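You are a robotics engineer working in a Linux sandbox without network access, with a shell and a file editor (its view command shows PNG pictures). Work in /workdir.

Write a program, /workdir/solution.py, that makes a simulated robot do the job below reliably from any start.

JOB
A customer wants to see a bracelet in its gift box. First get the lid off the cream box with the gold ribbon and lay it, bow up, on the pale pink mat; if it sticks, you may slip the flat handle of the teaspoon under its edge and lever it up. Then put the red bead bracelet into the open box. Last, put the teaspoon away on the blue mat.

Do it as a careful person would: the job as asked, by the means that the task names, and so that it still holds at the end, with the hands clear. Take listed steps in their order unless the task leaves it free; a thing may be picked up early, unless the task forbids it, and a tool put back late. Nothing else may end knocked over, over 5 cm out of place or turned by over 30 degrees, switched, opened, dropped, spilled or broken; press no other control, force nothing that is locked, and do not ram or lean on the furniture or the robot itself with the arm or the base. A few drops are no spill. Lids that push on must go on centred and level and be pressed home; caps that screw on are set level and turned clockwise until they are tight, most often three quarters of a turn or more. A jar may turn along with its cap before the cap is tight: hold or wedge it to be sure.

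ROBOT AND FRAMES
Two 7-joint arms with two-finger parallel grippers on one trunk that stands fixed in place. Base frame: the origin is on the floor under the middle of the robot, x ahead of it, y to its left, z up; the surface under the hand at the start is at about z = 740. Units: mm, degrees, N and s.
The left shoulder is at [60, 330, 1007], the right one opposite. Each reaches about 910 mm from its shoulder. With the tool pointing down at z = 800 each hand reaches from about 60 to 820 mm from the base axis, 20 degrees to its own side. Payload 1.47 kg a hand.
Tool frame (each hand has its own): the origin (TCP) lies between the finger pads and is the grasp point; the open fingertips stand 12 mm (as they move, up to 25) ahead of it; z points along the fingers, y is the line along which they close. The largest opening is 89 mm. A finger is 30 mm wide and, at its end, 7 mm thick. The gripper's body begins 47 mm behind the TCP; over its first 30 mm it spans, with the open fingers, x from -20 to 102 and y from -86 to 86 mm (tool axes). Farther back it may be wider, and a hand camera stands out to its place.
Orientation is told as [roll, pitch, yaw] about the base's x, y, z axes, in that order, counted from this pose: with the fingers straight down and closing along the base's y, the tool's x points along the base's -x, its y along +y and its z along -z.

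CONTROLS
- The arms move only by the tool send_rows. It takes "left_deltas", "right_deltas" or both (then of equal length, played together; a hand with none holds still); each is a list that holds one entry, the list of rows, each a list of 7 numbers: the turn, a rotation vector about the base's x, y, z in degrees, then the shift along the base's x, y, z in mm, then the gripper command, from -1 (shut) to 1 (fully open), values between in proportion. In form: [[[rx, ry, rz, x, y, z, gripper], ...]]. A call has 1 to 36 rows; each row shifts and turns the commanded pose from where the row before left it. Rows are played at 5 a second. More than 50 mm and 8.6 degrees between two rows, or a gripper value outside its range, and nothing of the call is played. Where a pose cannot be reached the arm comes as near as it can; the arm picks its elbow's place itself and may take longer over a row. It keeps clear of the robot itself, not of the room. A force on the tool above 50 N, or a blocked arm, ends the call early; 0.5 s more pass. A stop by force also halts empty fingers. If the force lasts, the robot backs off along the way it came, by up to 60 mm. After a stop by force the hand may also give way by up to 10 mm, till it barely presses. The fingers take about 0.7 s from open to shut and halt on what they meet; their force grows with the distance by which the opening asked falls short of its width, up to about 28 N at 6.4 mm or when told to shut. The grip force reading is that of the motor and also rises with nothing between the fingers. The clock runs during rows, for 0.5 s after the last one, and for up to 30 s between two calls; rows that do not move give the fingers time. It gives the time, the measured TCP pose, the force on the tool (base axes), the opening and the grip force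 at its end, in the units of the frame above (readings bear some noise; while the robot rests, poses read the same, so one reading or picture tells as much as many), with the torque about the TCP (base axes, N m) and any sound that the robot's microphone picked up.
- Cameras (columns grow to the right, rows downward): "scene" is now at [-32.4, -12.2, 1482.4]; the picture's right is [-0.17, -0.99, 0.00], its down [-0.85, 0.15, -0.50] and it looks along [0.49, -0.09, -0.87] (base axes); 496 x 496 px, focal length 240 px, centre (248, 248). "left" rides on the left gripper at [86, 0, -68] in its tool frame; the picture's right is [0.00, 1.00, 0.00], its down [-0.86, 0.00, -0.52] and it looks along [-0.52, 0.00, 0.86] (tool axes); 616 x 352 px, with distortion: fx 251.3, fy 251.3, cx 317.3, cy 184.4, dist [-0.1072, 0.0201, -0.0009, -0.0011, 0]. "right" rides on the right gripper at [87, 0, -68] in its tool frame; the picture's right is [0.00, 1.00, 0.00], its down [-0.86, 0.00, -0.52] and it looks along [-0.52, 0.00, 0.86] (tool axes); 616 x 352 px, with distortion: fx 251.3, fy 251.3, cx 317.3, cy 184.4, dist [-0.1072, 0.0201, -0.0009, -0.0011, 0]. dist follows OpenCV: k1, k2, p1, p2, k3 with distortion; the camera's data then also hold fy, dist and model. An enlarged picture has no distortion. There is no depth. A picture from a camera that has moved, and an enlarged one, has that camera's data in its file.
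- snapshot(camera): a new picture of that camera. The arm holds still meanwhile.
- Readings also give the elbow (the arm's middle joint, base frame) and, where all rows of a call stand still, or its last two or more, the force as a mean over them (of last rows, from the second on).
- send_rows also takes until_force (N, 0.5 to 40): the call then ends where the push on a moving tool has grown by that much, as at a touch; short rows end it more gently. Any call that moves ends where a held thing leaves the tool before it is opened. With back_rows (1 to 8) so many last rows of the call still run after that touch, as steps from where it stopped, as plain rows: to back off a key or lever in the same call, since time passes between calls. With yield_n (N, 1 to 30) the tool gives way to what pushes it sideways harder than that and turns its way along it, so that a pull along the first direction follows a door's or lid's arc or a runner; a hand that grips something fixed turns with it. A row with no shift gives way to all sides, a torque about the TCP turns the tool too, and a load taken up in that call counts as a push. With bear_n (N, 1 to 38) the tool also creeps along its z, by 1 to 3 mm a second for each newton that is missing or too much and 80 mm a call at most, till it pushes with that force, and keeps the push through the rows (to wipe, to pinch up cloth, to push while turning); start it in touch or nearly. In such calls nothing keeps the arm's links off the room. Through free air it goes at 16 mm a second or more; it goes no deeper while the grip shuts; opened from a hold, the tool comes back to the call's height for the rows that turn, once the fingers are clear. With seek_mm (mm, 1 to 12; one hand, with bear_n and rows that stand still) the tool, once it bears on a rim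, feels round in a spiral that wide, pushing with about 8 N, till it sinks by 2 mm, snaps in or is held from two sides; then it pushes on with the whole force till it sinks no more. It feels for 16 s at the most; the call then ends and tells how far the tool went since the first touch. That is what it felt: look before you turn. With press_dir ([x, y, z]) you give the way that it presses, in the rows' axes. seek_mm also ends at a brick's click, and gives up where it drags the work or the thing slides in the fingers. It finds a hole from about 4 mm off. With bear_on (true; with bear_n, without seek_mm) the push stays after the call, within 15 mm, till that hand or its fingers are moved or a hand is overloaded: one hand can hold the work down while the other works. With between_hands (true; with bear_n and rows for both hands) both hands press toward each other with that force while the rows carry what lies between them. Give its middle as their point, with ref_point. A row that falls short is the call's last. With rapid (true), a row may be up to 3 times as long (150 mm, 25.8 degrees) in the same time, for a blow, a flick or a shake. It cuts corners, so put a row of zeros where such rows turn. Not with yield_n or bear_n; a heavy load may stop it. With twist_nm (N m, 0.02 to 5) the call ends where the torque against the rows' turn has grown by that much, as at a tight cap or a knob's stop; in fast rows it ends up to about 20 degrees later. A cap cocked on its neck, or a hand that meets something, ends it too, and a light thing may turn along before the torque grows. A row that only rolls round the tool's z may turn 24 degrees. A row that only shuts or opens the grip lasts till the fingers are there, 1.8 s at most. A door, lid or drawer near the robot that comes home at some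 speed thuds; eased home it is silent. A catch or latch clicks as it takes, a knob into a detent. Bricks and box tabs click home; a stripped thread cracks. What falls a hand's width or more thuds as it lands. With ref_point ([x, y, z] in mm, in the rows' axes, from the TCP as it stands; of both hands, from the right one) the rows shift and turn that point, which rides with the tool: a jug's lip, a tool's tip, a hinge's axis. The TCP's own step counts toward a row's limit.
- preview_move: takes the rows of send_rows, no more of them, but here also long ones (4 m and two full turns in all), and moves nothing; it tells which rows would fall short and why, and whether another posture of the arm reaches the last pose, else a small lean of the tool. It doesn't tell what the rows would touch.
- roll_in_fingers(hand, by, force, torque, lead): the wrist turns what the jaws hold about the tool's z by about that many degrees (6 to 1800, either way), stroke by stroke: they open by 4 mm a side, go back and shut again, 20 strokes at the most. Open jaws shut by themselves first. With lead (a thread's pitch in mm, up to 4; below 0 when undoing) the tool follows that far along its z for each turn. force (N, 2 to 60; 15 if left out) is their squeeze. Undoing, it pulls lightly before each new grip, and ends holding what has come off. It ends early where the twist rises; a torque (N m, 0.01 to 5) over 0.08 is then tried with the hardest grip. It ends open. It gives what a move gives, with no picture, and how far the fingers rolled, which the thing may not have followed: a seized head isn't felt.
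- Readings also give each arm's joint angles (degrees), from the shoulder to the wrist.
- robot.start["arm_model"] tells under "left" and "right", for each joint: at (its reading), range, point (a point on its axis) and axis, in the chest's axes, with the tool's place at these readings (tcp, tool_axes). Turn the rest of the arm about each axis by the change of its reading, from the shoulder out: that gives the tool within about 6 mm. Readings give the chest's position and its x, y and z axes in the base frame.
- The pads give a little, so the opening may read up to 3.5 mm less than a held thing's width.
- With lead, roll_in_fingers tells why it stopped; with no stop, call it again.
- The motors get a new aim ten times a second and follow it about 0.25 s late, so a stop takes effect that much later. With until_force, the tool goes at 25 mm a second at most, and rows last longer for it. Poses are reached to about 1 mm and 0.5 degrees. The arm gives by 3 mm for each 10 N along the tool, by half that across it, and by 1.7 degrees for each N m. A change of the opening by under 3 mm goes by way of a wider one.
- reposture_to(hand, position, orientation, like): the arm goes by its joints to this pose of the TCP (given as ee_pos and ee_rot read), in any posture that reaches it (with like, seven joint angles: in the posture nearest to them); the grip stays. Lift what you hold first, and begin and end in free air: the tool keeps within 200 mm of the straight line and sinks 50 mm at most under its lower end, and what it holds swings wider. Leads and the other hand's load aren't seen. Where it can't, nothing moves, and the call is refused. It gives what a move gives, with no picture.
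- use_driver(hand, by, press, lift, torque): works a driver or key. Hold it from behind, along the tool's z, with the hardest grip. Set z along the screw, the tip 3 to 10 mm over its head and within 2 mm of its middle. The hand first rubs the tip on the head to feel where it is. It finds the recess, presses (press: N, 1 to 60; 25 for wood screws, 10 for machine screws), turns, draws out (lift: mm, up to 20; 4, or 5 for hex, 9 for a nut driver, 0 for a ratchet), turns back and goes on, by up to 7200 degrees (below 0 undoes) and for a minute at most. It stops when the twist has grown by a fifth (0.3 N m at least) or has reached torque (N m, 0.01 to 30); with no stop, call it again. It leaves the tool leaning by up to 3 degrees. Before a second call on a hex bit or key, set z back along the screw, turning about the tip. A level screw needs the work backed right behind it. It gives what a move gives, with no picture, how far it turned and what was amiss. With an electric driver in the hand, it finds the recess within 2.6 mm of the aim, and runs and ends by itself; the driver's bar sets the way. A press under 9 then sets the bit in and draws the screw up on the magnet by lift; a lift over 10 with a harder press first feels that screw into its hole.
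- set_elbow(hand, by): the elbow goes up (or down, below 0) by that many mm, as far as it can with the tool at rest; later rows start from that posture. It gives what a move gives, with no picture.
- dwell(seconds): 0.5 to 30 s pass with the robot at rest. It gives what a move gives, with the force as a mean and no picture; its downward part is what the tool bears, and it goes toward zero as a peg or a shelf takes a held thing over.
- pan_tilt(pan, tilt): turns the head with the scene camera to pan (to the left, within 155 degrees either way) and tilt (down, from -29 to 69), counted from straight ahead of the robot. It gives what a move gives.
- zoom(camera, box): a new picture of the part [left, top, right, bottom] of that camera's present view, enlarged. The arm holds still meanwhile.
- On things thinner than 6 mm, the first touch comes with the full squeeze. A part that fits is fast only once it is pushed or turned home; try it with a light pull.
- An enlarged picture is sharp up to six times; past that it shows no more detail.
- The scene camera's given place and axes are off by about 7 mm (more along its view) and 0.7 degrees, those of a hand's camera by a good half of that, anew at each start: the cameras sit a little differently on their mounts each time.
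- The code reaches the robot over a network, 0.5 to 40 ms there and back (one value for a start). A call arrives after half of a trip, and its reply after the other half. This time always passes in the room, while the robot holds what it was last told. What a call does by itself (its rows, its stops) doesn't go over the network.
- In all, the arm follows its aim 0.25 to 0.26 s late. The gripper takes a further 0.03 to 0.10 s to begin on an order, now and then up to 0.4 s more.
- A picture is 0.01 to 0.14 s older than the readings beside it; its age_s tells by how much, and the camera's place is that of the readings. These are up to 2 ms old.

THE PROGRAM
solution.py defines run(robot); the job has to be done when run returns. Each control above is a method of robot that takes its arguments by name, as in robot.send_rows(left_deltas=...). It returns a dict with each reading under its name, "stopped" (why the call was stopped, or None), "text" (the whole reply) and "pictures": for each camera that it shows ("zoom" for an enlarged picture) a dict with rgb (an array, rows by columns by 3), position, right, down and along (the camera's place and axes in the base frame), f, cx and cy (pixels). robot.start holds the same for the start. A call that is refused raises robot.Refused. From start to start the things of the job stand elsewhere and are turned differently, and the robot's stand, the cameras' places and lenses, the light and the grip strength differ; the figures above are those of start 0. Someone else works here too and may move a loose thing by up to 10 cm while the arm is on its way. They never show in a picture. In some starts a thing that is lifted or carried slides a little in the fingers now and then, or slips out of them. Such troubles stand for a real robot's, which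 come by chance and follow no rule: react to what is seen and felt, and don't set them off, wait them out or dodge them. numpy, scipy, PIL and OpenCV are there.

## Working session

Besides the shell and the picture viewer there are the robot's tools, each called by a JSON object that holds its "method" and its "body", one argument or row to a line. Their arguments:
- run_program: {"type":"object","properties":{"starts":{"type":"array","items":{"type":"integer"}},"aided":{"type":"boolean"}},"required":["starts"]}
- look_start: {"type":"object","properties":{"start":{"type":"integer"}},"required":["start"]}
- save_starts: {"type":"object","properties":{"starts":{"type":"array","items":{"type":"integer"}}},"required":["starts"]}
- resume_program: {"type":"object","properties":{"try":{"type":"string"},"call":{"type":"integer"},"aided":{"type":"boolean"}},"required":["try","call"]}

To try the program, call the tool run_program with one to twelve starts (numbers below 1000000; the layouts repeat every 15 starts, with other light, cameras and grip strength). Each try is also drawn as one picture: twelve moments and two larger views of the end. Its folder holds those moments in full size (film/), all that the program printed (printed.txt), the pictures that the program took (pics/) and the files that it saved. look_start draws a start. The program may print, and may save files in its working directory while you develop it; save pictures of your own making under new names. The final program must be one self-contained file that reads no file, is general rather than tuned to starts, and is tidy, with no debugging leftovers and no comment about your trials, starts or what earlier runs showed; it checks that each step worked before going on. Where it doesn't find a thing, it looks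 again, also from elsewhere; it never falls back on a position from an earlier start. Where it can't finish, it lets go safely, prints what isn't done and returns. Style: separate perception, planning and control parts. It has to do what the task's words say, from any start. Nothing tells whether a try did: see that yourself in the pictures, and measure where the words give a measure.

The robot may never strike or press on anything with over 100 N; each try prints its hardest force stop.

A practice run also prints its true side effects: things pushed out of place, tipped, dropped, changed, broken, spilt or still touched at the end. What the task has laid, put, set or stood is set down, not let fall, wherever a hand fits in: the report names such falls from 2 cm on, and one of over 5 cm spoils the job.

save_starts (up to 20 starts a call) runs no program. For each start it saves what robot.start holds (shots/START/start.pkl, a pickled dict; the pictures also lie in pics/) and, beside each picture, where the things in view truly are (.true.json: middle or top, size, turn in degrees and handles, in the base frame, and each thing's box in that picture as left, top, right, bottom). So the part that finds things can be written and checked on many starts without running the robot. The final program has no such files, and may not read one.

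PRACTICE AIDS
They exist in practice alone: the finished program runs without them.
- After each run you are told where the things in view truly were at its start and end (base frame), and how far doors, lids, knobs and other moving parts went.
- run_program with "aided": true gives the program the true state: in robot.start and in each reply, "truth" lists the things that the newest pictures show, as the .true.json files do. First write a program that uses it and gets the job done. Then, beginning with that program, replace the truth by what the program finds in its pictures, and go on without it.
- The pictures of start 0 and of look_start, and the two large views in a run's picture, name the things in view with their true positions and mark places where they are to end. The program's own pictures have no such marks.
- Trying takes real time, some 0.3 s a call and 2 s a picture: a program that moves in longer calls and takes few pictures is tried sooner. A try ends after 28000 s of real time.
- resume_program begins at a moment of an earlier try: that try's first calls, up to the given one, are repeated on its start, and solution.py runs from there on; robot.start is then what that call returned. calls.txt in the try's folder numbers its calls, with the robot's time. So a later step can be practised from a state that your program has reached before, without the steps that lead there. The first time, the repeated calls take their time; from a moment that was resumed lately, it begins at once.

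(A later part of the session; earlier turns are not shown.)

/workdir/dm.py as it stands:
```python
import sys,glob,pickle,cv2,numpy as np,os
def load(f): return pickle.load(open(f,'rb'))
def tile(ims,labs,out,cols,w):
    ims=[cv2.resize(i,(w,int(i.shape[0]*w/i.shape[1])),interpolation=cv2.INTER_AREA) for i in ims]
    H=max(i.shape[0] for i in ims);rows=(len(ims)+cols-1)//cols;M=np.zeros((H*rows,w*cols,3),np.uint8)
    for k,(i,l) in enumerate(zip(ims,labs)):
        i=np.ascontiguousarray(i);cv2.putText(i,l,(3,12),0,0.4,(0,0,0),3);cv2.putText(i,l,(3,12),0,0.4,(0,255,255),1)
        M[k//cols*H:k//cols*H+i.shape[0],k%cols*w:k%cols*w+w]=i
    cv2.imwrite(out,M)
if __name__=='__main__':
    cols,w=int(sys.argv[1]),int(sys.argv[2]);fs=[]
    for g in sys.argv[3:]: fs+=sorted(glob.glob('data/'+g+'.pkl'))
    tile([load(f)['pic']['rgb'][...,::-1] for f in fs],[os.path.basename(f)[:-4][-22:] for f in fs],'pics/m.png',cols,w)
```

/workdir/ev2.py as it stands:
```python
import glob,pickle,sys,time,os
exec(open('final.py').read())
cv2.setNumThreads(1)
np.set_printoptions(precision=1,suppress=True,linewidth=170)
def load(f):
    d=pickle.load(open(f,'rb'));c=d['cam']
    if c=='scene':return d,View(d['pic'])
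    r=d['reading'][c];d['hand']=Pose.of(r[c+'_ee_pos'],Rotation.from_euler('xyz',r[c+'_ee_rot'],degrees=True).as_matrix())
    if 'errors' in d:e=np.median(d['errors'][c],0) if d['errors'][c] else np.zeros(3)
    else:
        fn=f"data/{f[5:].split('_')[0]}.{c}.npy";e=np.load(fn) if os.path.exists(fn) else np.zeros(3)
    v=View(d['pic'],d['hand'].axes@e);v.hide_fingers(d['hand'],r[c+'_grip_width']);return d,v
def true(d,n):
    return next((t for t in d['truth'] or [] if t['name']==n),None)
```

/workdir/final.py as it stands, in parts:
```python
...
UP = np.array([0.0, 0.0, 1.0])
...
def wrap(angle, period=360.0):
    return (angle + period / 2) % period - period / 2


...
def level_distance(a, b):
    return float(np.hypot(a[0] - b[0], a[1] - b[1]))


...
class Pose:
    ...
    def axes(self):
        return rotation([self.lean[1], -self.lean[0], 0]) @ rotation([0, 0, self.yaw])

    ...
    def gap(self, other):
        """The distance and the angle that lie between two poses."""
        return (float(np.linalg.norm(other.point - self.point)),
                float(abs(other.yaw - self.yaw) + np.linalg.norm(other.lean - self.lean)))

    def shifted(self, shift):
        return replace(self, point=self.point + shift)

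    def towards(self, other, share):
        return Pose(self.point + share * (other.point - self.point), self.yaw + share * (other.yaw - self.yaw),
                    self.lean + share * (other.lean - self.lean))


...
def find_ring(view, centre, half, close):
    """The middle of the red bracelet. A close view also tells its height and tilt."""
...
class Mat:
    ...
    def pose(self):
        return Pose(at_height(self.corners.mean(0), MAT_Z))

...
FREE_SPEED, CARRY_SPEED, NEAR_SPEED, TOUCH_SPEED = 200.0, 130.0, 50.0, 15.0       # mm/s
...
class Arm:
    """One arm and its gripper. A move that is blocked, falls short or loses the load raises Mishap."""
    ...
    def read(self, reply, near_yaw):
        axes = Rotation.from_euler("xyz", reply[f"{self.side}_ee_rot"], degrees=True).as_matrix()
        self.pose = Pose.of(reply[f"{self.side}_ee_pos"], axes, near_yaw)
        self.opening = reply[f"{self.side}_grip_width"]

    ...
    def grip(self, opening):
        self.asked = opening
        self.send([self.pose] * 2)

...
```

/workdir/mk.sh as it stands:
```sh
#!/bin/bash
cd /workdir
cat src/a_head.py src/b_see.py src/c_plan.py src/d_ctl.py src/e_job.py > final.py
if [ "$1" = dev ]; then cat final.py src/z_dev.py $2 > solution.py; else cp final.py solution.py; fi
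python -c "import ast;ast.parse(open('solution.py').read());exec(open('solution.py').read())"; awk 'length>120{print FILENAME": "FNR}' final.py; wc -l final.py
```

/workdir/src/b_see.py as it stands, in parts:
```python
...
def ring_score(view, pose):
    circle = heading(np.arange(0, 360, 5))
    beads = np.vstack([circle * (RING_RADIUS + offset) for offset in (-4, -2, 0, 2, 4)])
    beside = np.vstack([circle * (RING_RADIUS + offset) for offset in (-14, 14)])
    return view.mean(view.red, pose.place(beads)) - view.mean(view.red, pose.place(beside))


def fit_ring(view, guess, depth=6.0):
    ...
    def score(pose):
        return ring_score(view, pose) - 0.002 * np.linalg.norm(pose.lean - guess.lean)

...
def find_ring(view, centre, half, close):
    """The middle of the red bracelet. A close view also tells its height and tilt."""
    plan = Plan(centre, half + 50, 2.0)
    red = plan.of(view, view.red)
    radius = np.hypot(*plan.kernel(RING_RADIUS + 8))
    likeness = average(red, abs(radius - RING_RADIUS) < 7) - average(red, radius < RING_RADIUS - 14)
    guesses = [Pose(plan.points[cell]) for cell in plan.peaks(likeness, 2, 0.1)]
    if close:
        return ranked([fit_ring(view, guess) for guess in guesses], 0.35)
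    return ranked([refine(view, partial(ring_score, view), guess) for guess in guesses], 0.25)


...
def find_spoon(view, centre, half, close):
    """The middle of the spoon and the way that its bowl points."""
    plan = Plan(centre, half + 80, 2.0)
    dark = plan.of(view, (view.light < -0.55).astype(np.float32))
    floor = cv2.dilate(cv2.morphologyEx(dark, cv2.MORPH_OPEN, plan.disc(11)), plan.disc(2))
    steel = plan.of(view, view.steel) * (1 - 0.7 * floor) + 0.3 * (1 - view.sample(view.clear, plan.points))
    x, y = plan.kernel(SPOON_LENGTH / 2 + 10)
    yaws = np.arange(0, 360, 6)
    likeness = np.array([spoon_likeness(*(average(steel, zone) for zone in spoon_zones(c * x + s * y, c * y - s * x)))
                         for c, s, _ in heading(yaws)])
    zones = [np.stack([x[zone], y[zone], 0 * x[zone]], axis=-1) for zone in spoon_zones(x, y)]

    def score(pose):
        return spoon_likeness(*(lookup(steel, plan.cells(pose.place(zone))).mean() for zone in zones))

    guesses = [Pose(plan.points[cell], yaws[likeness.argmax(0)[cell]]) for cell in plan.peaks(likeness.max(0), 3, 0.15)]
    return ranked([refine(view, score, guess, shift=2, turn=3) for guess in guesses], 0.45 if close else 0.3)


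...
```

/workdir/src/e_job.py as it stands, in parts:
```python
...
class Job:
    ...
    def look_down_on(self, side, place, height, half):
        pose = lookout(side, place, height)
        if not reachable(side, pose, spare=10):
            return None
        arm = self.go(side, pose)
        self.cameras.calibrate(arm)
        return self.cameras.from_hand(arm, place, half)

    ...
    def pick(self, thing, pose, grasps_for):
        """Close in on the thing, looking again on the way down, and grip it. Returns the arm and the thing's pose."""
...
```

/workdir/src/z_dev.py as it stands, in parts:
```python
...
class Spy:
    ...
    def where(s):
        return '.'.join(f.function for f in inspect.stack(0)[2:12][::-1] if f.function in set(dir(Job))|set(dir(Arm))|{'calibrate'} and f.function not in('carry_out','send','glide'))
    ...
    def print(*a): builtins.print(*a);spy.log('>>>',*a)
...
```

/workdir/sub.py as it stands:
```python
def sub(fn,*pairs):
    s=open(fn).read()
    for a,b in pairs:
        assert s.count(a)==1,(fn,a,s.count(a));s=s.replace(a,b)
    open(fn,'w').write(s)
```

```bash
cd /workdir && for f in $(ls -t data/*_????.log | head -15); do echo $(basename $f .log) $(grep "see bracelet" $f | sed -E 's/.*see bracelet \[[^]]*\] y-?[0-9]+ (t[0-9]+) (s[0-9.]+) err\[([^]]*)\].*/\1,\2/' | tr '\n' ' ') '|' $(grep "see open" $f | sed -E 's/^ *see open box \[[^]]*\] y-?[0-9]+ t[0-9]+ (s[0-9.]+).*/\1/' | tr '\n' ' '); done; cat dm.py | tail -5; python dm.py 2 616 51e16ca_f3e8_25 51e16ca_f3e8_24 51e16ca_f3e8_23 5a800ca_a6fe_31
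```

```text
5a800ca_a6fe t0,s0.65 t0,s0.53 t3,s0.63 t0,s0.61 t31,s0.62 t34,s0.65 t0,s0.47 | s0.90 s0.91 s0.90
51e16ca_f3e8 t0,s0.51 t0,s0.49 t0,s0.58 t1,s0.62 t28,s0.58 t28,s0.60 t0,s0.41 | s0.83 s0.87 s0.83
52c51b3_1da4 t0,s0.61 t0,s0.55 t1,s0.62 t1,s0.59 t21,s0.57 t29,s0.57 t0,s0.50 | s0.90 s0.89 s0.89
4c5789d_e2dd t0,s0.57 t0,s0.55 t0,s0.60 t3,s0.58 t29,s0.56 t31,s0.57 t0,s0.50 | s0.87 s0.92 s0.86
4f026f2_9ebd t0,s0.55 t0,s0.55 t2,s0.60 t1,s0.59 t27,s0.55 t28,s0.57 t0,s0.43 | s0.86 s0.89 s0.86
521fc8d_6f16 t0,s0.60 t0,s0.56 t0,s0.61 t0,s0.59 t27,s0.64 t28,s0.64 t0,s0.50 | s0.95 s0.90 s0.96
50d30cd_66be t0,s0.48 t0,s0.52 t0,s0.59 t1,s0.58 t28,s0.56 t29,s0.57 t0,s0.46 | s0.89 s0.92 s0.88
5eeebd9_3748 t0,s0.60 t0,s0.54 t1,s0.61 t2,s0.64 t25,s0.67 t25,s0.67 t0,s0.50 | s0.95 s0.91 s0.96
5775c02_f0f6 t0,s0.56 t0,s0.57 t0,s0.62 t3,s0.62 t30,s0.61 t31,s0.61 t0,s0.51 | s0.97 s0.92 s0.97
597f838_6bdd t0,s0.51 t0,s0.53 t0,s0.61 t1,s0.59 t26,s0.56 t29,s0.55 t0,s0.48 | s0.94 s0.93 s0.95
453065c_f1a2 t0,s0.56 t0,s0.53 t0,s0.59 t1,s0.68 t26,s0.65 t27,s0.65 t0,s0.48 | s0.94 s0.93 s0.94
5754c16_3e52 t0,s0.57 t0,s0.54 t0,s0.57 t1,s0.57 t1,s0.56 t26,s0.54 t0,s0.44 | s0.88 s0.92 s0.88
500dc41_3483 t0,s0.53 t0,s0.52 t0,s0.58 t1,s0.65 t28,s0.64 t29,s0.66 t0,s0.45 | s0.94 s0.97 s0.94
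52b5f16_1265 t0,s0.57 t0,s0.52 t0,s0.61 t2,s0.60 t27,s0.56 t28,s0.56 t0,s0.48 | s0.95 s0.90 s0.92
4c692a3_cc7f t0,s0.59 t0,s0.52 t0,s0.59 t4,s0.58 t32,s0.56 t33,s0.56 t0,s0.46 | s0.86 s0.89 s0.85
    cv2.imwrite(out,M)
if __name__=='__main__':
    cols,w=int(sys.argv[1]),int(sys.argv[2]);fs=[]
    for g in sys.argv[3:]: fs+=sorted(glob.glob('data/'+g+'.pkl'))
    tile([load(f)['pic']['rgb'][...,::-1] for f in fs],[os.path.basename(f)[:-4][-22:] for f in fs],'pics/m.png',cols,w)Traceback (most recent call last):
  File "/workdir/dm.py", line 13, in <module>
    tile([load(f)['pic']['rgb'][...,::-1] for f in fs],[os.path.basename(f)[:-4][-22:] for f in fs],'pics/m.png',cols,w)
    ~~~~^^^^^^^^^^^^^^^^^^^^^^^^^^^^^^^^^^^^^^^^^^^^^^^^^^^^^^^^^^^^^^^^^^^^^^^^^^^^^^^^^^^^^^^^^^^^^^^^^^^^^^^^^^^^^^^^
  File "/workdir/dm.py", line 5, in tile
    H=max(i.shape[0] for i in ims);rows=(len(ims)+cols-1)//cols;M=np.zeros((H*rows,w*cols,3),np.uint8)
ValueError: max() iterable argument is empty
```

```bash
cd /workdir && python dm.py 2 616 '51e16ca_f3e8_25*' '51e16ca_f3e8_22*' '51e16ca_f3e8_23*' '5a800ca_a6fe_31*'
```

```text
(no output)
```

View /workdir/pics/m.png

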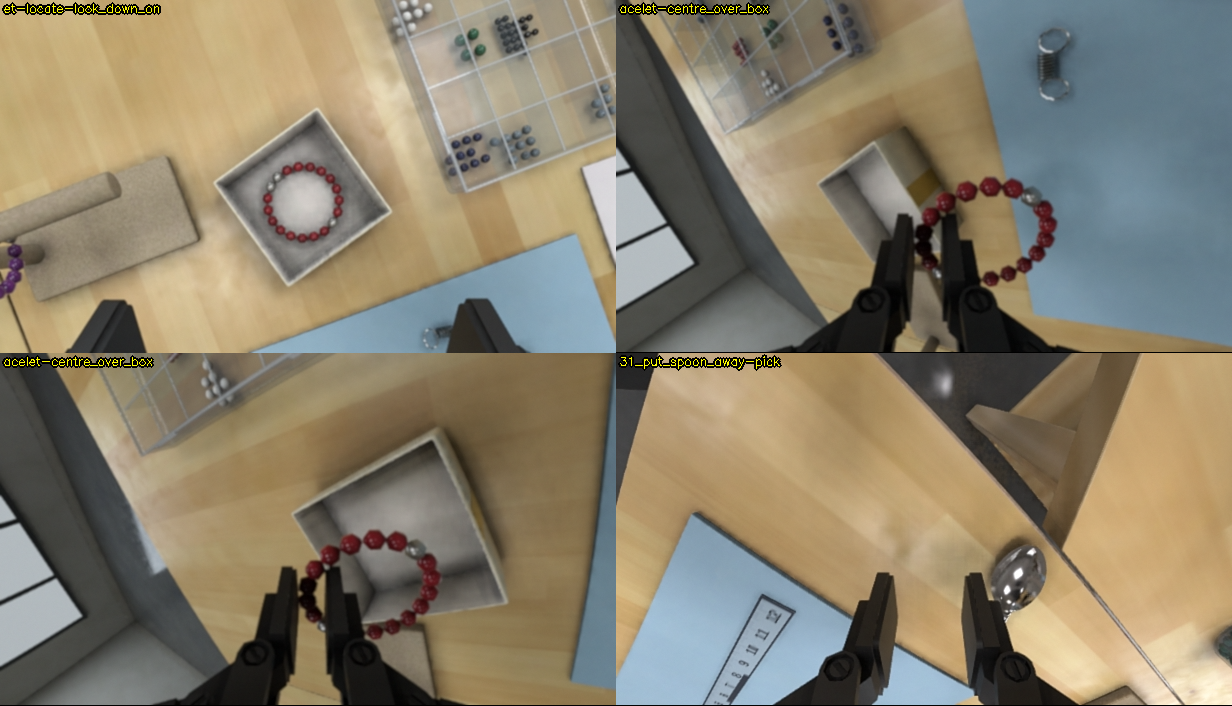

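```bash
cd /workdir && cat > evr.py <<'EOF'
exec(open('ev2.py').read())
import random
random.seed(1)
fs=[f for f in glob.glob('data/*_????_*.pkl')];random.shuffle(fs)
_r=ranked
def ranked(s,least=-np.inf):return _r(s)
out=[]
for f in fs[:330]:
    d,v=load(f)
    if d['cam']=='scene' or 'all' not in d:continue
    ax=v.axes[2]
    if ax[2]>-0.3:continue
    c=v.origin+ax*(747-v.origin[2])/ax[2]
    t=true(d,'red stock bracelet') or d['all'].get('red stock bracelet')
    for s in find_ring(v,c,200,True):
        if not t or level_distance(s.pose.point,t['centre'])>45: out.append((round(s.score,2),f[5:],s.pose.point))
out.sort(key=lambda x:-x[0])
for o in out[:10]:print(*o)
print(len(out))
EOF
python evr.py
```

```text
0.86 5eeebd9_3748_28_box_bracelet-centre_over_box.pkl [873.1 123.2 741.8]
0.85 5775c02_f0f6_07_lay_lid-locate-look_down_on.pkl [594.  448.  396.3]
0.85 521fc8d_6f16_23_box_bracelet-centre_over_box.pkl [820.9 182.5 747.5]
0.81 521fc8d_6f16_22_box_bracelet-centre_over_box.pkl [698.8 160.8 749.3]
0.81 51e16ca_f3e8_23_box_bracelet-centre_over_box.pkl [880.  120.4 745.3]
0.79 453065c_f1a2_23_box_bracelet-centre_over_box.pkl [866.4 118.5 744. ]
0.77 500dc41_3483_22_box_bracelet-centre_over_box.pkl [751.2 116.2 742.1]
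0.7 4c2172d_a79a_23_box_bracelet-lower_into_box.pkl [687.5 141.6 721.8]
0.69 4c2172d_a79a_24_box_bracelet-lower_into_box.pkl [811.  151.  719.8]
0.68 5a800ca_a6fe_23_box_bracelet-centre_over_box.pkl [889.8 151.4 734. ]
29
```

```bash
cd /workdir && sed -i "s/^for f in fs\[:330\]:/for f in [f for f in fs if 'centre_over' not in f and 'lower_into' not in f]:/; s/out\[:10\]/out[:14]/" evr.py && python evr.py
```

```text
0.85 5775c02_f0f6_07_lay_lid-locate-look_down_on.pkl [594.  448.  396.3]
0.64 5a800ca_a6fe_34_put_spoon_away-locate-look_down_on.pkl [845.1 -38.7 601.9]
0.63 5a800ca_a6fe_34_put_spoon_away-locate-look_down_on.pkl [836.  -25.5 625.1]
0.2 69f61e8_1cd1_20_lay_lid-locate-look_down_on.pkl [482.5 584.3 402.4]
0.19 5775c02_f0f6_35_put_spoon_away-pick.pkl [999.1 -25.4 644.4]
0.16 5775c02_f0f6_20_box_bracelet-pick.pkl [743.6 294.4 729.5]
0.16 453065c_f1a2_20_box_bracelet-pick.pkl [668.3 222.8 752.7]
0.14 69f61e8_1cd1_13_lay_lid-locate-look_down_on.pkl [496.6 378.  644.1]
0.14 5775c02_f0f6_07_lay_lid-locate-look_down_on.pkl [689.6 262.9 721.1]
0.14 4c692a3_cc7f_20_box_bracelet-pick.pkl [705.5 221.8 738.7]
0.13 4c2172d_a79a_22_box_bracelet-pick.pkl [598.1 346.9 736.7]
0.13 52c51b3_1da4_21_box_bracelet-pick.pkl [595.4 348.4 738.4]
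0.13 5eeebd9_3748_13_lay_lid-locate-look_down_on.pkl [741.5 326.2 726.9]
0.12 4f026f2_9ebd_22_box_bracelet-pick.pkl [591.  281.1 733.1]
16
```

```bash
cd /workdir && cat > /tmp/e5.py <<'EOF'
from sub import sub
sub('src/b_see.py',('return ring_score(view, pose) - 0.002 * np.linalg.norm(pose.lean - guess.lean)','return ring_score(view, pose) - np.dot(guess.gap(pose), (0.0015, 0.002))'),
('for guess in guesses], 0.35)','for guess in guesses], 0.28)'))
EOF
PYTHONPATH=. python /tmp/e5.py; ./mk.sh dev; python evr.py | head -6; cat > evsp.py <<'EOF'
exec(open('ev2.py').read())
import random
random.seed(1)
fs=[f for f in glob.glob('data/*_????_*look_down_on.pkl')+glob.glob('data/*_????_*spoon_away-pick.pkl')];random.shuffle(fs)
_r=ranked
def ranked(s,least=-np.inf):return _r(s)
out=[];good=[]
for f in fs:
    d,v=load(f)
    if d['cam']=='scene' or 'all' not in d or not('spoon' in f or 'bracelet-locate' in f):continue
    ax=v.axes[2]
    c=v.origin+ax*(747-v.origin[2])/ax[2]
    t=true(d,'bead spoon') or d['all'].get('bead spoon')
    for s in find_spoon(v,c,110,True):
        if not t or level_distance(s.pose.point,t['centre'])>75: out.append((round(s.score,2),f[5:],s.pose.point,round(s.pose.yaw)))
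        elif level_distance(s.pose.point,t['centre'])<12 and abs(wrap(s.pose.yaw-t['yaw']))<10 and 'spoon' in f and 'mat' not in f:good.append((round(s.score,2),f[5:]))
out.sort(key=lambda x:-x[0])
for o in out[:12]:print(*o)
print(len(out),len(good),sorted(good)[:6])
EOF
python evsp.py
```

```text
1182 final.py
0.15 5775c02_f0f6_20_box_bracelet-pick.pkl [731.2 296.1 746.9]
0.15 453065c_f1a2_20_box_bracelet-pick.pkl [669.9 222.  750. ]
0.13 4c692a3_cc7f_20_box_bracelet-pick.pkl [702.3 223.2 744. ]
0.12 5775c02_f0f6_07_lay_lid-locate-look_down_on.pkl [704.8 255.5 747. ]
0.12 52c51b3_1da4_21_box_bracelet-pick.pkl [589.3 347.5 744.6]
0.11 4c2172d_a79a_22_box_bracelet-pick.pkl [593.2 347.1 745.6]
0.77 508d513_d40c_35_put_spoon_away-locate_mat-locate-look_down_on.pkl [ 525.7 -239.2  747. ] 179
0.72 508d513_d40c_29_put_spoon_away-locate_mat-locate-look_down_on.pkl [ 526.6 -236.   747. ] 179
0.63 508d513_d40c_35_put_spoon_away-locate_mat-locate-look_down_on.pkl [ 643.6 -240.5  747. ] -1
0.62 4f026f2_9ebd_34_put_spoon_away-locate_mat-locate-look_down_on.pkl [ 524.3 -236.3  747. ] 180
0.61 4f026f2_9ebd_34_put_spoon_away-locate_mat-locate-look_down_on.pkl [ 591.8 -236.5  747. ] 179
0.54 4c2172d_a79a_33_put_spoon_away-locate-look_down_on.pkl [660.2  41.2 747. ] 91
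0.54 597f838_6bdd_25_box_bracelet-locate-look_down_on.pkl [807.9 -33.6 747. ] -2
0.53 4c5789d_e2dd_19_box_bracelet-locate-look_down_on.pkl [785.4  75.1 747. ] 8
0.53 5a800ca_a6fe_31_put_spoon_away-pick.pkl [552.5 328.6 747. ] 175
0.53 597f838_6bdd_25_box_bracelet-locate-look_down_on.pkl [767.4 -33.6 747. ] 181
0.51 597f838_6bdd_24_box_bracelet-locate-look_down_on.pkl [767.6 -32.2 747. ] 181
0.51 597f838_6bdd_17_box_bracelet-locate-look_down_on.pkl [767.5 -32.2 747. ] 181
503 97 [(0.35, '5775c02_f0f6_31_put_spoon_away-pick.pkl'), (0.43, '5754c16_3e52_31_put_spoon_away-pick.pkl'), (0.71, '453065c_f1a2_30_put_spoon_away-pick.pkl'), (0.71, '5a800ca_a6fe_30_put_spoon_away-pick.pkl'), (0.73, '453065c_f1a2_31_put_spoon_away-pick.pkl'), (0.74, '52b5f16_1265_29_put_spoon_away-locate-look_down_on.pkl')]
```

```bash
cd /workdir && python - <<'EOF'
from sub import sub
sub('src/b_see.py',('0.45 if close else 0.3)','0.55 if close else 0.3)'))
EOF
cat > hack1.py <<'EOF'


def hack(spy):
    import json
    plans=json.load(open('/workdir/scen.json'))
    for k,sc in enumerate(plans):
        try:os.mkdir(f'/tmp/scen/{k}');break
        except FileExistsError:pass
    print('scenario',sc)
    move=Arm.move;count={}
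    def move2(self,goal,speed=FREE_SPEED):
        w=spy.where()
        if self.loaded:
            count[w]=count.get(w,0)+1
            for tag,n,share in sc:
                if w==tag and n==count[w]:
                    move(self,self.pose.towards(goal,share),speed)
                    self.loaded=False;self.grip(self.opening+12);self.loaded=True
                    self.move_=self.pose
                    self.loaded=False;move(self,self.pose.shifted(30*UP));self.loaded=True;self.grip(0.0)
        move(self,goal,speed)
    Arm.move=move2
EOF
cat > scen.json <<'EOF'
[[["lay_lid.lay_on",1,0.85],["box_bracelet",1,0.6],["put_spoon_away.lay_on",1,0.5]],
 [["lay_lid.lay_on",1,0.5],["box_bracelet",2,0.5],["put_spoon_away.lay_on",1,0.8]],
 [["lay_lid.lift",1,1.0],["box_bracelet.centre_over_box",1,0.6]],
 [["lay_lid.lay_on",1,0.7],["box_bracelet.centre_over_box",1,0.8],["put_spoon_away.lay_on",1,0.3]],
 [["lay_lid.lift",2,0.35],["box_bracelet.centre_over_box",1,0.35]],
 [["lay_lid.lay_on",2,0.9],["box_bracelet",3,0.6],["put_spoon_away.lay_on",1,1.0]]]
EOF
rm -rf /tmp/scen; mkdir /tmp/scen; ./mk.sh dev hack1.py
```

```text
1182 final.py
```

{"method": "run_program", "body": {
  "starts": [165,167,168,169,172,166],
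  "aided": true
}}

```text
start 165: the program ran to its end; ended at 237 s after 165 calls; force stops 0; side effects: none; picture: runs/021_start165/film.png
truly, at the start (base frame, mm): box lid middle [690.0, 50.0, 782.0], turned 90.0 degrees; pink bead mat middle [488.0, -348.0, 742.0], turned 88.0 degrees; red stock bracelet middle [612.0, 293.0, 744.0], turned 85.0 degrees; gift box middle [690.0, 50.0, 761.0], turned 90.0 degrees; bead spoon middle [363.0, 256.0, 747.0], turned 24.0 degrees; blue bead mat middle [458.0, 18.0, 742.0], turned 89.0 degrees; spring bead stopper middle [496.0, -77.0, 749.0], turned 45.0 degrees; spring bead stopper middle [537.0, -24.0, 749.0], turned 80.0 degrees; long ruler middle [420.0, 18.0, 745.0], turned 95.0 degrees; short ruler middle [400.0, -336.0, 745.0], turned 88.0 degrees; measuring jug middle [560.0, 490.0, 812.0], turned 30.0 degrees; purple bracelet middle [730.0, 245.0, 852.0], turned 90.0 degrees; far bead box lid middle [779.0, -160.0, 778.0], turned to -0.0 degrees (shut 0.0, open 115.0); teal jar cap middle [700.0, 400.0, 809.0], turned 90.0 degrees; far bead box middle [779.0, -159.0, 758.0], turned 90.0 degrees; bracelet arm middle [730.0, 220.0, 810.0], turned 90.0 degrees
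truly, at the end (base frame, mm): box lid middle [512.0, -350.0, 770.0], turned -10.0 degrees; pink bead mat middle [488.0, -348.0, 742.0], turned 88.0 degrees; red stock bracelet middle [689.0, 51.0, 748.0], turned 49.0 degrees; gift box middle [690.0, 50.0, 761.0], turned 90.0 degrees; bead spoon middle [506.0, 74.0, 751.0], turned 76.0 degrees; blue bead mat middle [458.0, 18.0, 742.0], turned 89.0 degrees; red link middle [510.0, -691.0, 1140.0], turned to 0.0 degrees (shut 0.0, open 75.0); short ruler middle [400.0, -336.0, 745.0], turned 88.0 degrees
truly, parts that move: far bead box lid turns from 0 (shut) to 115 (open) degrees: -0 at the start, -0 to -0 on the way, -0 at the end; near bead box lid turns from 0 (shut) to 115 (open) degrees: -0 at the start, -0 to -0 on the way, -0 at the end; red link turns from 0 (shut) to 75 (open) degrees: 0 at the start, 0 to 0 on the way, 0 at the end
scenario [['lay_lid.lay_on', 1, 0.5], ['box_bracelet', 2, 0.5], ['put_spoon_away.lay_on', 1, 0.8]]
Trying again: it slipped out of the fingers.
Trying again: it slipped out of the fingers.
Trying again: it slipped out of the fingers.
The lid is on the pink mat, the bracelet in the box and the spoon on the blue mat.
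id 5080f2e_7cc2

start 167: the program ran to its end; ended at 149 s after 112 calls; force stops 0; side effects: none; picture: runs/021_start167/film.png
truly, at the start (base frame, mm): box lid middle [790.0, 0.0, 782.0], turned 90.0 degrees; pink bead mat middle [588.0, -398.0, 742.0], turned 89.0 degrees; red stock bracelet middle [605.0, 228.0, 744.0], turned -107.0 degrees; gift box middle [790.0, 0.0, 761.0], turned 90.0 degrees; bead spoon middle [466.0, 212.0, 747.0], turned 23.0 degrees; blue bead mat middle [558.0, -32.0, 742.0], turned 89.0 degrees; long ruler middle [520.0, -31.0, 745.0], turned 95.0 degrees; spring bead stopper middle [596.0, -127.0, 749.0], turned 45.0 degrees; short ruler middle [500.0, -385.0, 745.0], turned 88.0 degrees; spring bead stopper middle [637.0, -74.0, 749.0], turned 80.0 degrees; measuring jug middle [660.0, 440.0, 812.0], turned 30.0 degrees; purple bracelet middle [830.0, 195.0, 852.0], turned 90.0 degrees
truly, at the end (base frame, mm): box lid middle [732.0, 1.0, 795.0], turned 103.0 degrees; pink bead mat middle [588.0, -398.0, 742.0], turned 89.0 degrees; red stock bracelet middle [605.0, 228.0, 744.0], turned -107.0 degrees; gift box middle [789.0, -1.0, 761.0], turned 104.0 degrees; bead spoon middle [466.0, 212.0, 747.0], turned 23.0 degrees; blue bead mat middle [558.0, -32.0, 742.0], turned 89.0 degrees
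truly, parts that move: far bead box lid turns from 0 (shut) to 115 (open) degrees: -0 at the start, -0 to -0 on the way, -0 at the end
scenario [['lay_lid.lift', 2, 0.35], ['box_bracelet.centre_over_box', 1, 0.35]]
Trying again: it slipped out of the fingers.
Trying again: the lid has been moved.
Trying again: the lid has been moved.
Trying again: the lid has been moved.
Trying again: the lid has been moved.
Trying again: the lid has been moved.
Trying again: the lid has been moved.
Not done: lay the lid on the pink mat; put the bracelet into the box; put the spoon on the blue mat (the lid has been moved).
id 52d8d68_55d0

start 168: the program ran to its end; ended at 206 s after 144 calls; force stops 0; side effects: stock bracelet red was dropped, not set down; red stock bracelet was let fall 6 cm into its place; picture: runs/021_start168/film.png
truly, at the start (base frame, mm): box lid middle [790.0, 50.0, 782.0], turned 90.0 degrees; pink bead mat middle [588.0, -348.0, 742.0], turned 89.0 degrees; red stock bracelet middle [716.0, 266.0, 744.0], turned -22.0 degrees; gift box middle [790.0, 50.0, 761.0], turned 90.0 degrees; bead spoon middle [476.0, 260.0, 747.0], turned 29.0 degrees; blue bead mat middle [558.0, 18.0, 742.0], turned 89.0 degrees; short ruler middle [500.0, -335.0, 745.0], turned 88.0 degrees; spring bead stopper middle [596.0, -77.0, 749.0], turned 45.0 degrees; long ruler middle [520.0, 19.0, 745.0], turned 95.0 degrees; measuring jug middle [660.0, 490.0, 812.0], turned 30.0 degrees; spring bead stopper middle [637.0, -24.0, 749.0], turned 80.0 degrees; purple bracelet middle [830.0, 245.0, 852.0], turned 90.0 degrees
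truly, at the end (base frame, mm): box lid middle [616.0, -348.0, 770.0], turned 170.0 degrees; pink bead mat middle [588.0, -348.0, 742.0], turned 89.0 degrees; red stock bracelet middle [801.0, 42.0, 748.0], turned 80.0 degrees; gift box middle [790.0, 51.0, 761.0], turned 104.0 degrees; bead spoon middle [612.0, 61.0, 751.0], turned 72.0 degrees; blue bead mat middle [558.0, 18.0, 742.0], turned 89.0 degrees
truly, parts that move: far bead box lid turns from 0 (shut) to 115 (open) degrees: -0 at the start, -0 to -0 on the way, -0 at the end; cleaner lid turns from 0 (shut) to 100 (open) degrees: -0 at the start, -0 to -0 on the way, -0 at the end
scenario [['lay_lid.lay_on', 1, 0.7], ['box_bracelet.centre_over_box', 1, 0.8], ['put_spoon_away.lay_on', 1, 0.3]]
Trying again: it slipped out of the fingers.
Trying again: it slipped out of the fingers.
Trying again: it slipped out of the fingers.
The lid is on the pink mat, the bracelet in the box and the spoon on the blue mat.
id 56e3927_8508

start 169: the program ran to its end; ended at 201 s after 144 calls; force stops 0; side effects: stock bracelet red was dropped, not set down; red stock bracelet was let fall 5 cm into its place; picture: runs/021_start169/film.png
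truly, at the start (base frame, mm): box lid middle [740.0, 50.0, 782.0], turned 90.0 degrees; pink bead mat middle [538.0, -348.0, 742.0], turned 88.0 degrees; red stock bracelet middle [659.0, 259.0, 744.0], turned -85.0 degrees; gift box middle [740.0, 50.0, 761.0], turned 90.0 degrees; bead spoon middle [430.0, 291.0, 747.0], turned 10.0 degrees; blue bead mat middle [508.0, 18.0, 742.0], turned 89.0 degrees; spring bead stopper middle [546.0, -77.0, 749.0], turned 45.0 degrees; long ruler middle [470.0, 18.0, 745.0], turned 95.0 degrees; spring bead stopper middle [587.0, -24.0, 749.0], turned 80.0 degrees; short ruler middle [450.0, -336.0, 745.0], turned 88.0 degrees; purple bracelet middle [780.0, 245.0, 852.0], turned 90.0 degrees; measuring jug middle [610.0, 490.0, 812.0], turned 30.0 degrees; teal jar cap middle [750.0, 400.0, 809.0], turned 90.0 degrees; bracelet arm middle [780.0, 220.0, 810.0], turned 90.0 degrees
truly, at the end (base frame, mm): box lid middle [569.0, -299.0, 770.0], turned 108.0 degrees; pink bead mat middle [538.0, -348.0, 742.0], turned 88.0 degrees; red stock bracelet middle [751.0, 40.0, 748.0], turned 150.0 degrees; gift box middle [741.0, 50.0, 761.0], turned 90.0 degrees; bead spoon middle [544.0, 73.0, 751.0], turned 80.0 degrees; blue bead mat middle [508.0, 18.0, 742.0], turned 89.0 degrees
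truly, parts that move: far bead box lid turns from 0 (shut) to 115 (open) degrees: -0 at the start, -0 to -0 on the way, -0 at the end; cleaner lid turns from 0 (shut) to 100 (open) degrees: -0 at the start, -0 to -0 on the way, -0 at the end
scenario [['lay_lid.lift', 1, 1.0], ['box_bracelet.centre_over_box', 1, 0.6]]
Trying again: it slipped out of the fingers.
Trying again: it slipped out of the fingers.
Trying again: it slipped out of the fingers.
The lid is on the pink mat, the bracelet in the box and the spoon on the blue mat.
id 59f5837_4950

start 172: the program ran to its end; ended at 252 s after 175 calls; force stops 0; side effects: none; picture: runs/021_start172/film.png
truly, at the start (base frame, mm): box lid middle [740.0, 100.0, 782.0], turned 90.0 degrees; pink bead mat middle [538.0, -298.0, 742.0], turned 88.0 degrees; red stock bracelet middle [645.0, 329.0, 744.0], turned 101.0 degrees; gift box middle [740.0, 100.0, 761.0], turned 90.0 degrees; bead spoon middle [394.0, 329.0, 747.0], turned 140.0 degrees; blue bead mat middle [508.0, 68.0, 742.0], turned 89.0 degrees; spring bead stopper middle [546.0, -27.0, 749.0], turned 45.0 degrees; long ruler middle [470.0, 68.0, 745.0], turned 95.0 degrees; short ruler middle [450.0, -286.0, 745.0], turned 88.0 degrees; spring bead stopper middle [587.0, 26.0, 749.0], turned 80.0 degrees; purple bracelet middle [780.0, 295.0, 852.0], turned 90.0 degrees; measuring jug middle [610.0, 540.0, 812.0], turned 30.0 degrees; bracelet arm middle [780.0, 270.0, 810.0], turned 90.0 degrees; teal jar cap middle [750.0, 450.0, 809.0], turned 90.0 degrees
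truly, at the end (base frame, mm): box lid middle [560.0, -299.0, 770.0], turned 177.0 degrees; pink bead mat middle [538.0, -298.0, 742.0], turned 89.0 degrees; red stock bracelet middle [737.0, 99.0, 748.0], turned 174.0 degrees; gift box middle [740.0, 100.0, 761.0], turned 90.0 degrees; bead spoon middle [534.0, 137.0, 751.0], turned 101.0 degrees; blue bead mat middle [508.0, 68.0, 742.0], turned 89.0 degrees
truly, parts that move: far bead box lid turns from 0 (shut) to 115 (open) degrees: -0 at the start, -0 to -0 on the way, -0 at the end; cleaner lid turns from 0 (shut) to 100 (open) degrees: -0 at the start, -0 to -0 on the way, -0 at the end
scenario [['lay_lid.lay_on', 1, 0.85], ['box_bracelet', 1, 0.6], ['put_spoon_away.lay_on', 1, 0.5]]
Trying again: it slipped out of the fingers.
Trying again: it slipped out of the fingers.
Trying again: it slipped out of the fingers.
The lid is on the pink mat, the bracelet in the box and the spoon on the blue mat.
id 59f4e5f_3207

start 166: the program ran to its end; ended at 251 s after 171 calls; force stops 0; side effects: none; picture: runs/021_start166/film.png
truly, at the start (base frame, mm): box lid middle [590.0, 50.0, 782.0], turned 90.0 degrees; pink bead mat middle [388.0, -348.0, 742.0], turned 89.0 degrees; red stock bracelet middle [453.0, 275.0, 744.0], turned -56.0 degrees; gift box middle [590.0, 50.0, 761.0], turned 90.0 degrees; bead spoon middle [270.0, 277.0, 747.0], turned 7.0 degrees; blue bead mat middle [358.0, 18.0, 742.0], turned 89.0 degrees; spring bead stopper middle [396.0, -77.0, 749.0], turned 45.0 degrees; spring bead stopper middle [437.0, -24.0, 749.0], turned 80.0 degrees; long ruler middle [320.0, 18.0, 745.0], turned 95.0 degrees; purple bracelet middle [630.0, 245.0, 852.0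], turned 90.0 degrees; far bead box lid middle [679.0, -160.0, 778.0], turned to -0.0 degrees (shut 0.0, open 115.0); far bead box middle [679.0, -159.0, 758.0], turned 90.0 degrees; measuring jug middle [460.0, 490.0, 812.0], turned 30.0 degrees; teal jar cap middle [600.0, 400.0, 809.0], turned 90.0 degrees; bracelet arm middle [630.0, 220.0, 810.0], turned 90.0 degrees; short ruler middle [300.0, -335.0, 745.0], turned 88.0 degrees
truly, at the end (base frame, mm): box lid middle [413.0, -352.0, 770.0], turned 171.0 degrees; pink bead mat middle [388.0, -348.0, 742.0], turned 89.0 degrees; red stock bracelet middle [589.0, 51.0, 748.0], turned 158.0 degrees; gift box middle [589.0, 51.0, 761.0], turned 89.0 degrees; bead spoon middle [381.0, 59.0, 751.0], turned -85.0 degrees; blue bead mat middle [358.0, 18.0, 742.0], turned 89.0 degrees; wire script pendant middle [366.0, -581.0, 1108.0], turned 90.0 degrees; red link middle [411.0, -691.0, 1140.0], turned to 0.0 degrees (shut 0.0, open 75.0); measuring jug middle [460.0, 490.0, 812.0], turned 30.0 degrees; short ruler middle [300.0, -335.0, 745.0], turned 88.0 degrees
truly, parts that move: far bead box lid turns from 0 (shut) to 115 (open) degrees: -0 at the start, -0 to -0 on the way, -0 at the end; near bead box lid turns from 0 (shut) to 115 (open) degrees: -0 at the start, -0 to -0 on the way, -0 at the end; red link turns from 0 (shut) to 75 (open) degrees: -0 at the start, -0 to -0 on the way, 0 at the end
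scenario [['lay_lid.lay_on', 2, 0.9], ['box_bracelet', 3, 0.6], ['put_spoon_away.lay_on', 1, 1.0]]
Trying again: it slipped out of the fingers.
Trying again: it slipped out of the fingers.
Trying again: it slipped out of the fingers.
The lid is on the pink mat, the bracelet in the box and the spoon on the blue mat.
id 4f7903e_20e8
```

```bash
cd /workdir && grep -A26 -m1 ">>> Trying" data/52d8d68_55d0.log | cut -c1-190; echo; grep -B4 -A3 ">>> Trying" data/59f5837_4950.log | cut -c1-190; python dm.py 2 616 '52d8d68_55d0_1[2-5]*'
```

```text
>>> Trying again: it slipped out of the fingers.
26 let_go.release.grip l t33 [733.2, 6.6, 883.9] [0, 38, 113] F0 w 10.2 [13, 45, 11, 77, 35, 37, -72]
27 let_go.withdraw.move l t35 [704.2, 75.1, 979.4] [0, 38, 113] F1 w 10.2 [6, 29, 11, 88, 35, 45, -74]
28 let_go.withdraw.grip l t36 [704.4, 75.1, 978.7] [0, 38, 113] F1 w 89.0 [6, 29, 11, 88, 35, 45, -74]
29 lay_lid.locate_mat.locate.look_down_on.go.rest.travel l t38 [320.2, 330.0, 1176.8] [0, 0, -180] F0 w 89.0 [0, -37, 0, 114, 0, 102, 0]
30 lay_lid.locate_mat.locate.look_down_on.go.travel r t40 [567.7, -393.6, 1109.8] [0, 20, 173] F1 w 88.8 [-7, -10, 0, 110, 0, 59, 0]
    true box lid [732.0, 1.0, 795.0] 103.0 tilt 26
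    true gift box [789.0, -1.0, 761.0] 104.0 tilt 0
31 PIC 10 right snapshot lay_lid.locate_mat.locate.look_down_on.calibrate
32 PIC 11 right zoom lay_lid.locate_mat.locate.look_down_on
    see pink mat [ 587.9 -396.2  744. ] y0 t0 s0.00 err[-0.1  1.8  0. ]
33 lay_lid.locate.look_down_on.go.rest.travel r t42 [320.0, -330.1, 1176.6] [0, 0, 180] F1 w 88.8 [0, -37, 0, 114, 0, 102, 0]
34 lay_lid.locate.look_down_on.go.travel l t44 [666.6, 38.8, 1017.7] [0, 31, 154] F1 w 89.0 [56, 21, -34, 98, 20, 35, -12]
35 PIC 12 left snapshot lay_lid.locate.look_down_on.calibrate
36 PIC 13 left zoom lay_lid.locate.look_down_on
    see lid [730.5   0.8 789.6] y16 t26 s0.82 err[-1.5 -0.2 -8.4]
37 lay_lid.pick.go.travel l t46 [655.0, 70.6, 980.5] [-24, 42, 101] F0 w 89.0 [6, 14, 19, 114, 56, 14, -98]
38 lay_lid.pick.move l t48 [717.3, 9.9, 898.7] [-25, 42, 101] F0 w 48.4 [12, 37, 19, 96, 52, 6, -97]
39 PIC 14 left snapshot lay_lid.pick
    see lid [726.7  -0.2 785.6] y19 t0 s0.72 err[ -5.3  -1.2 -12.4]
>>> Trying again: the lid has been moved.
40 let_go.withdraw.move l t50 [653.6, 73.1, 980.6] [-25, 42, 101] F0 w 48.4 [4, 14, 21, 114, 56, 13, -98]
41 let_go.withdraw.grip l t51 [653.7, 73.0, 980.7] [-25, 42, 101] F1 w 88.5 [4, 14, 21, 114, 56, 13, -98]
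42 lay_lid.locate_mat.locate.look_down_on.go.rest.travel l t54 [319.7, 330.4, 1176.6] [0, 0, -180] F1 w 88.5 [0, -37, 0, 114, 0, 102, 0]
43 lay_lid.locate_mat.locate.look_down_on.go.travel r t55 [567.4, -394.0, 1110.3] [0, 20, 173] F1 w 88.8 [-6, -10, -1, 111, 0, 59, 0]
44 PIC 15 right snapshot lay_lid.locate_mat.locate.look_down_on.calibrate
45 PIC 16 right zoom lay_lid.locate_mat.locate.look_down_on

22 lay_lid.lift.move l t28 [739.9, 54.7, 853.3] [0, 25, 98] F1 w 16.2 [10, 54, 11, 60, 16, 56, -74]
23 lay_lid.lift.grip l t29 [739.9, 54.7, 853.4] [0, 25, 98] F1 w 27.8 [10, 54, 11, 60, 16, 56, -74]
24 lay_lid.lift.move l t30 [739.8, 54.7, 884.1] [0, 25, 98] F1 w 27.8 [10, 52, 11, 59, 16, 60, -73]
25 lay_lid.lift.grip l t31 [739.6, 54.6, 883.0] [0, 25, 98] F0 w 0.0 [10, 52, 11, 59, 16, 60, -73]
>>> Trying again: it slipped out of the fingers.
26 let_go.release.grip l t32 [739.6, 54.6, 882.9] [0, 25, 98] F1 w 9.9 [10, 52, 11, 59, 16, 60, -73]
27 let_go.withdraw.move l t33 [733.8, 98.5, 980.2] [0, 25, 98] F1 w 9.9 [6, 45, 12, 55, 16, 71, -72]
28 let_go.withdraw.grip l t35 [733.8, 98.4, 980.1] [0, 25, 98] F1 w 88.9 [6, 46, 12, 55, 16, 71, -72]
--
86 box_bracelet.centre_over_box.move l t120 [704.7, 39.9, 851.7] [-28, 0, 68] F2 w 13.9 [3, 40, 24, 94, -36, 23, -64]
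87 box_bracelet.centre_over_box.grip l t121 [704.7, 40.0, 851.6] [-28, 0, 68] F1 w 25.5 [3, 40, 24, 94, -36, 23, -64]
88 box_bracelet.centre_over_box.move l t122 [705.5, 40.3, 882.1] [-28, 0, 68] F1 w 25.5 [2, 38, 27, 93, -33, 27, -67]
89 box_bracelet.centre_over_box.grip l t123 [705.4, 40.3, 882.1] [-28, 0, 68] F1 w 0.0 [2, 38, 26, 93, -34, 27, -66]
>>> Trying again: it slipped out of the fingers.
90 let_go.release.grip l t124 [705.3, 40.2, 882.0] [-28, 0, 68] F0 w 10.1 [2, 38, 26, 93, -34, 27, -66]
91 let_go.withdraw.move l t125 [654.2, 60.8, 977.6] [-28, 0, 68] F1 w 10.1 [-7, 20, 35, 104, -23, 32, -72]
92 let_go.withdraw.move l t126 [657.4, 59.3, 980.7] [-28, 0, 68] F1 w 10.1 [-7, 21, 35, 102, -23, 33, -72]
--
113 put_spoon_away.pick.take.grip l t155 [424.3, 289.9, 765.3] [0, 0, -170] F1 w 17.0 [4, 5, 2, 151, 0, 24, 17]
114 put_spoon_away.pick.take.grip l t156 [424.2, 289.9, 765.2] [0, 0, -170] F2 w 6.9 [4, 5, 2, 151, 0, 24, 17]
115 put_spoon_away.lift.move l t158 [424.2, 290.2, 793.1] [0, 0, -170] F1 w 6.9 [4, 0, 2, 150, 0, 29, 17]
116 put_spoon_away.lay_on.move l t160 [495.1, 173.2, 792.6] [0, 0, -138] F2 w 0.0 [15, 15, 5, 131, -2, 34, 64] stopped in row 10 (left hand): the held thing left the tool; the commanded pose
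>>> Trying again: it slipped out of the fingers.
117 let_go.release.grip l t162 [494.8, 176.1, 792.2] [0, 0, -138] F0 w 10.2 [14, 15, 5, 131, -2, 34, 64]
118 let_go.withdraw.move l t164 [493.7, 175.8, 980.7] [0, 0, -138] F1 w 10.2 [14, -2, 6, 118, 0, 64, 62]
119 let_go.withdraw.grip l t165 [493.7, 175.9, 980.5] [0, 0, -138] F0 w 88.7 [14, -2, 6, 118, 0, 65, 62]
```

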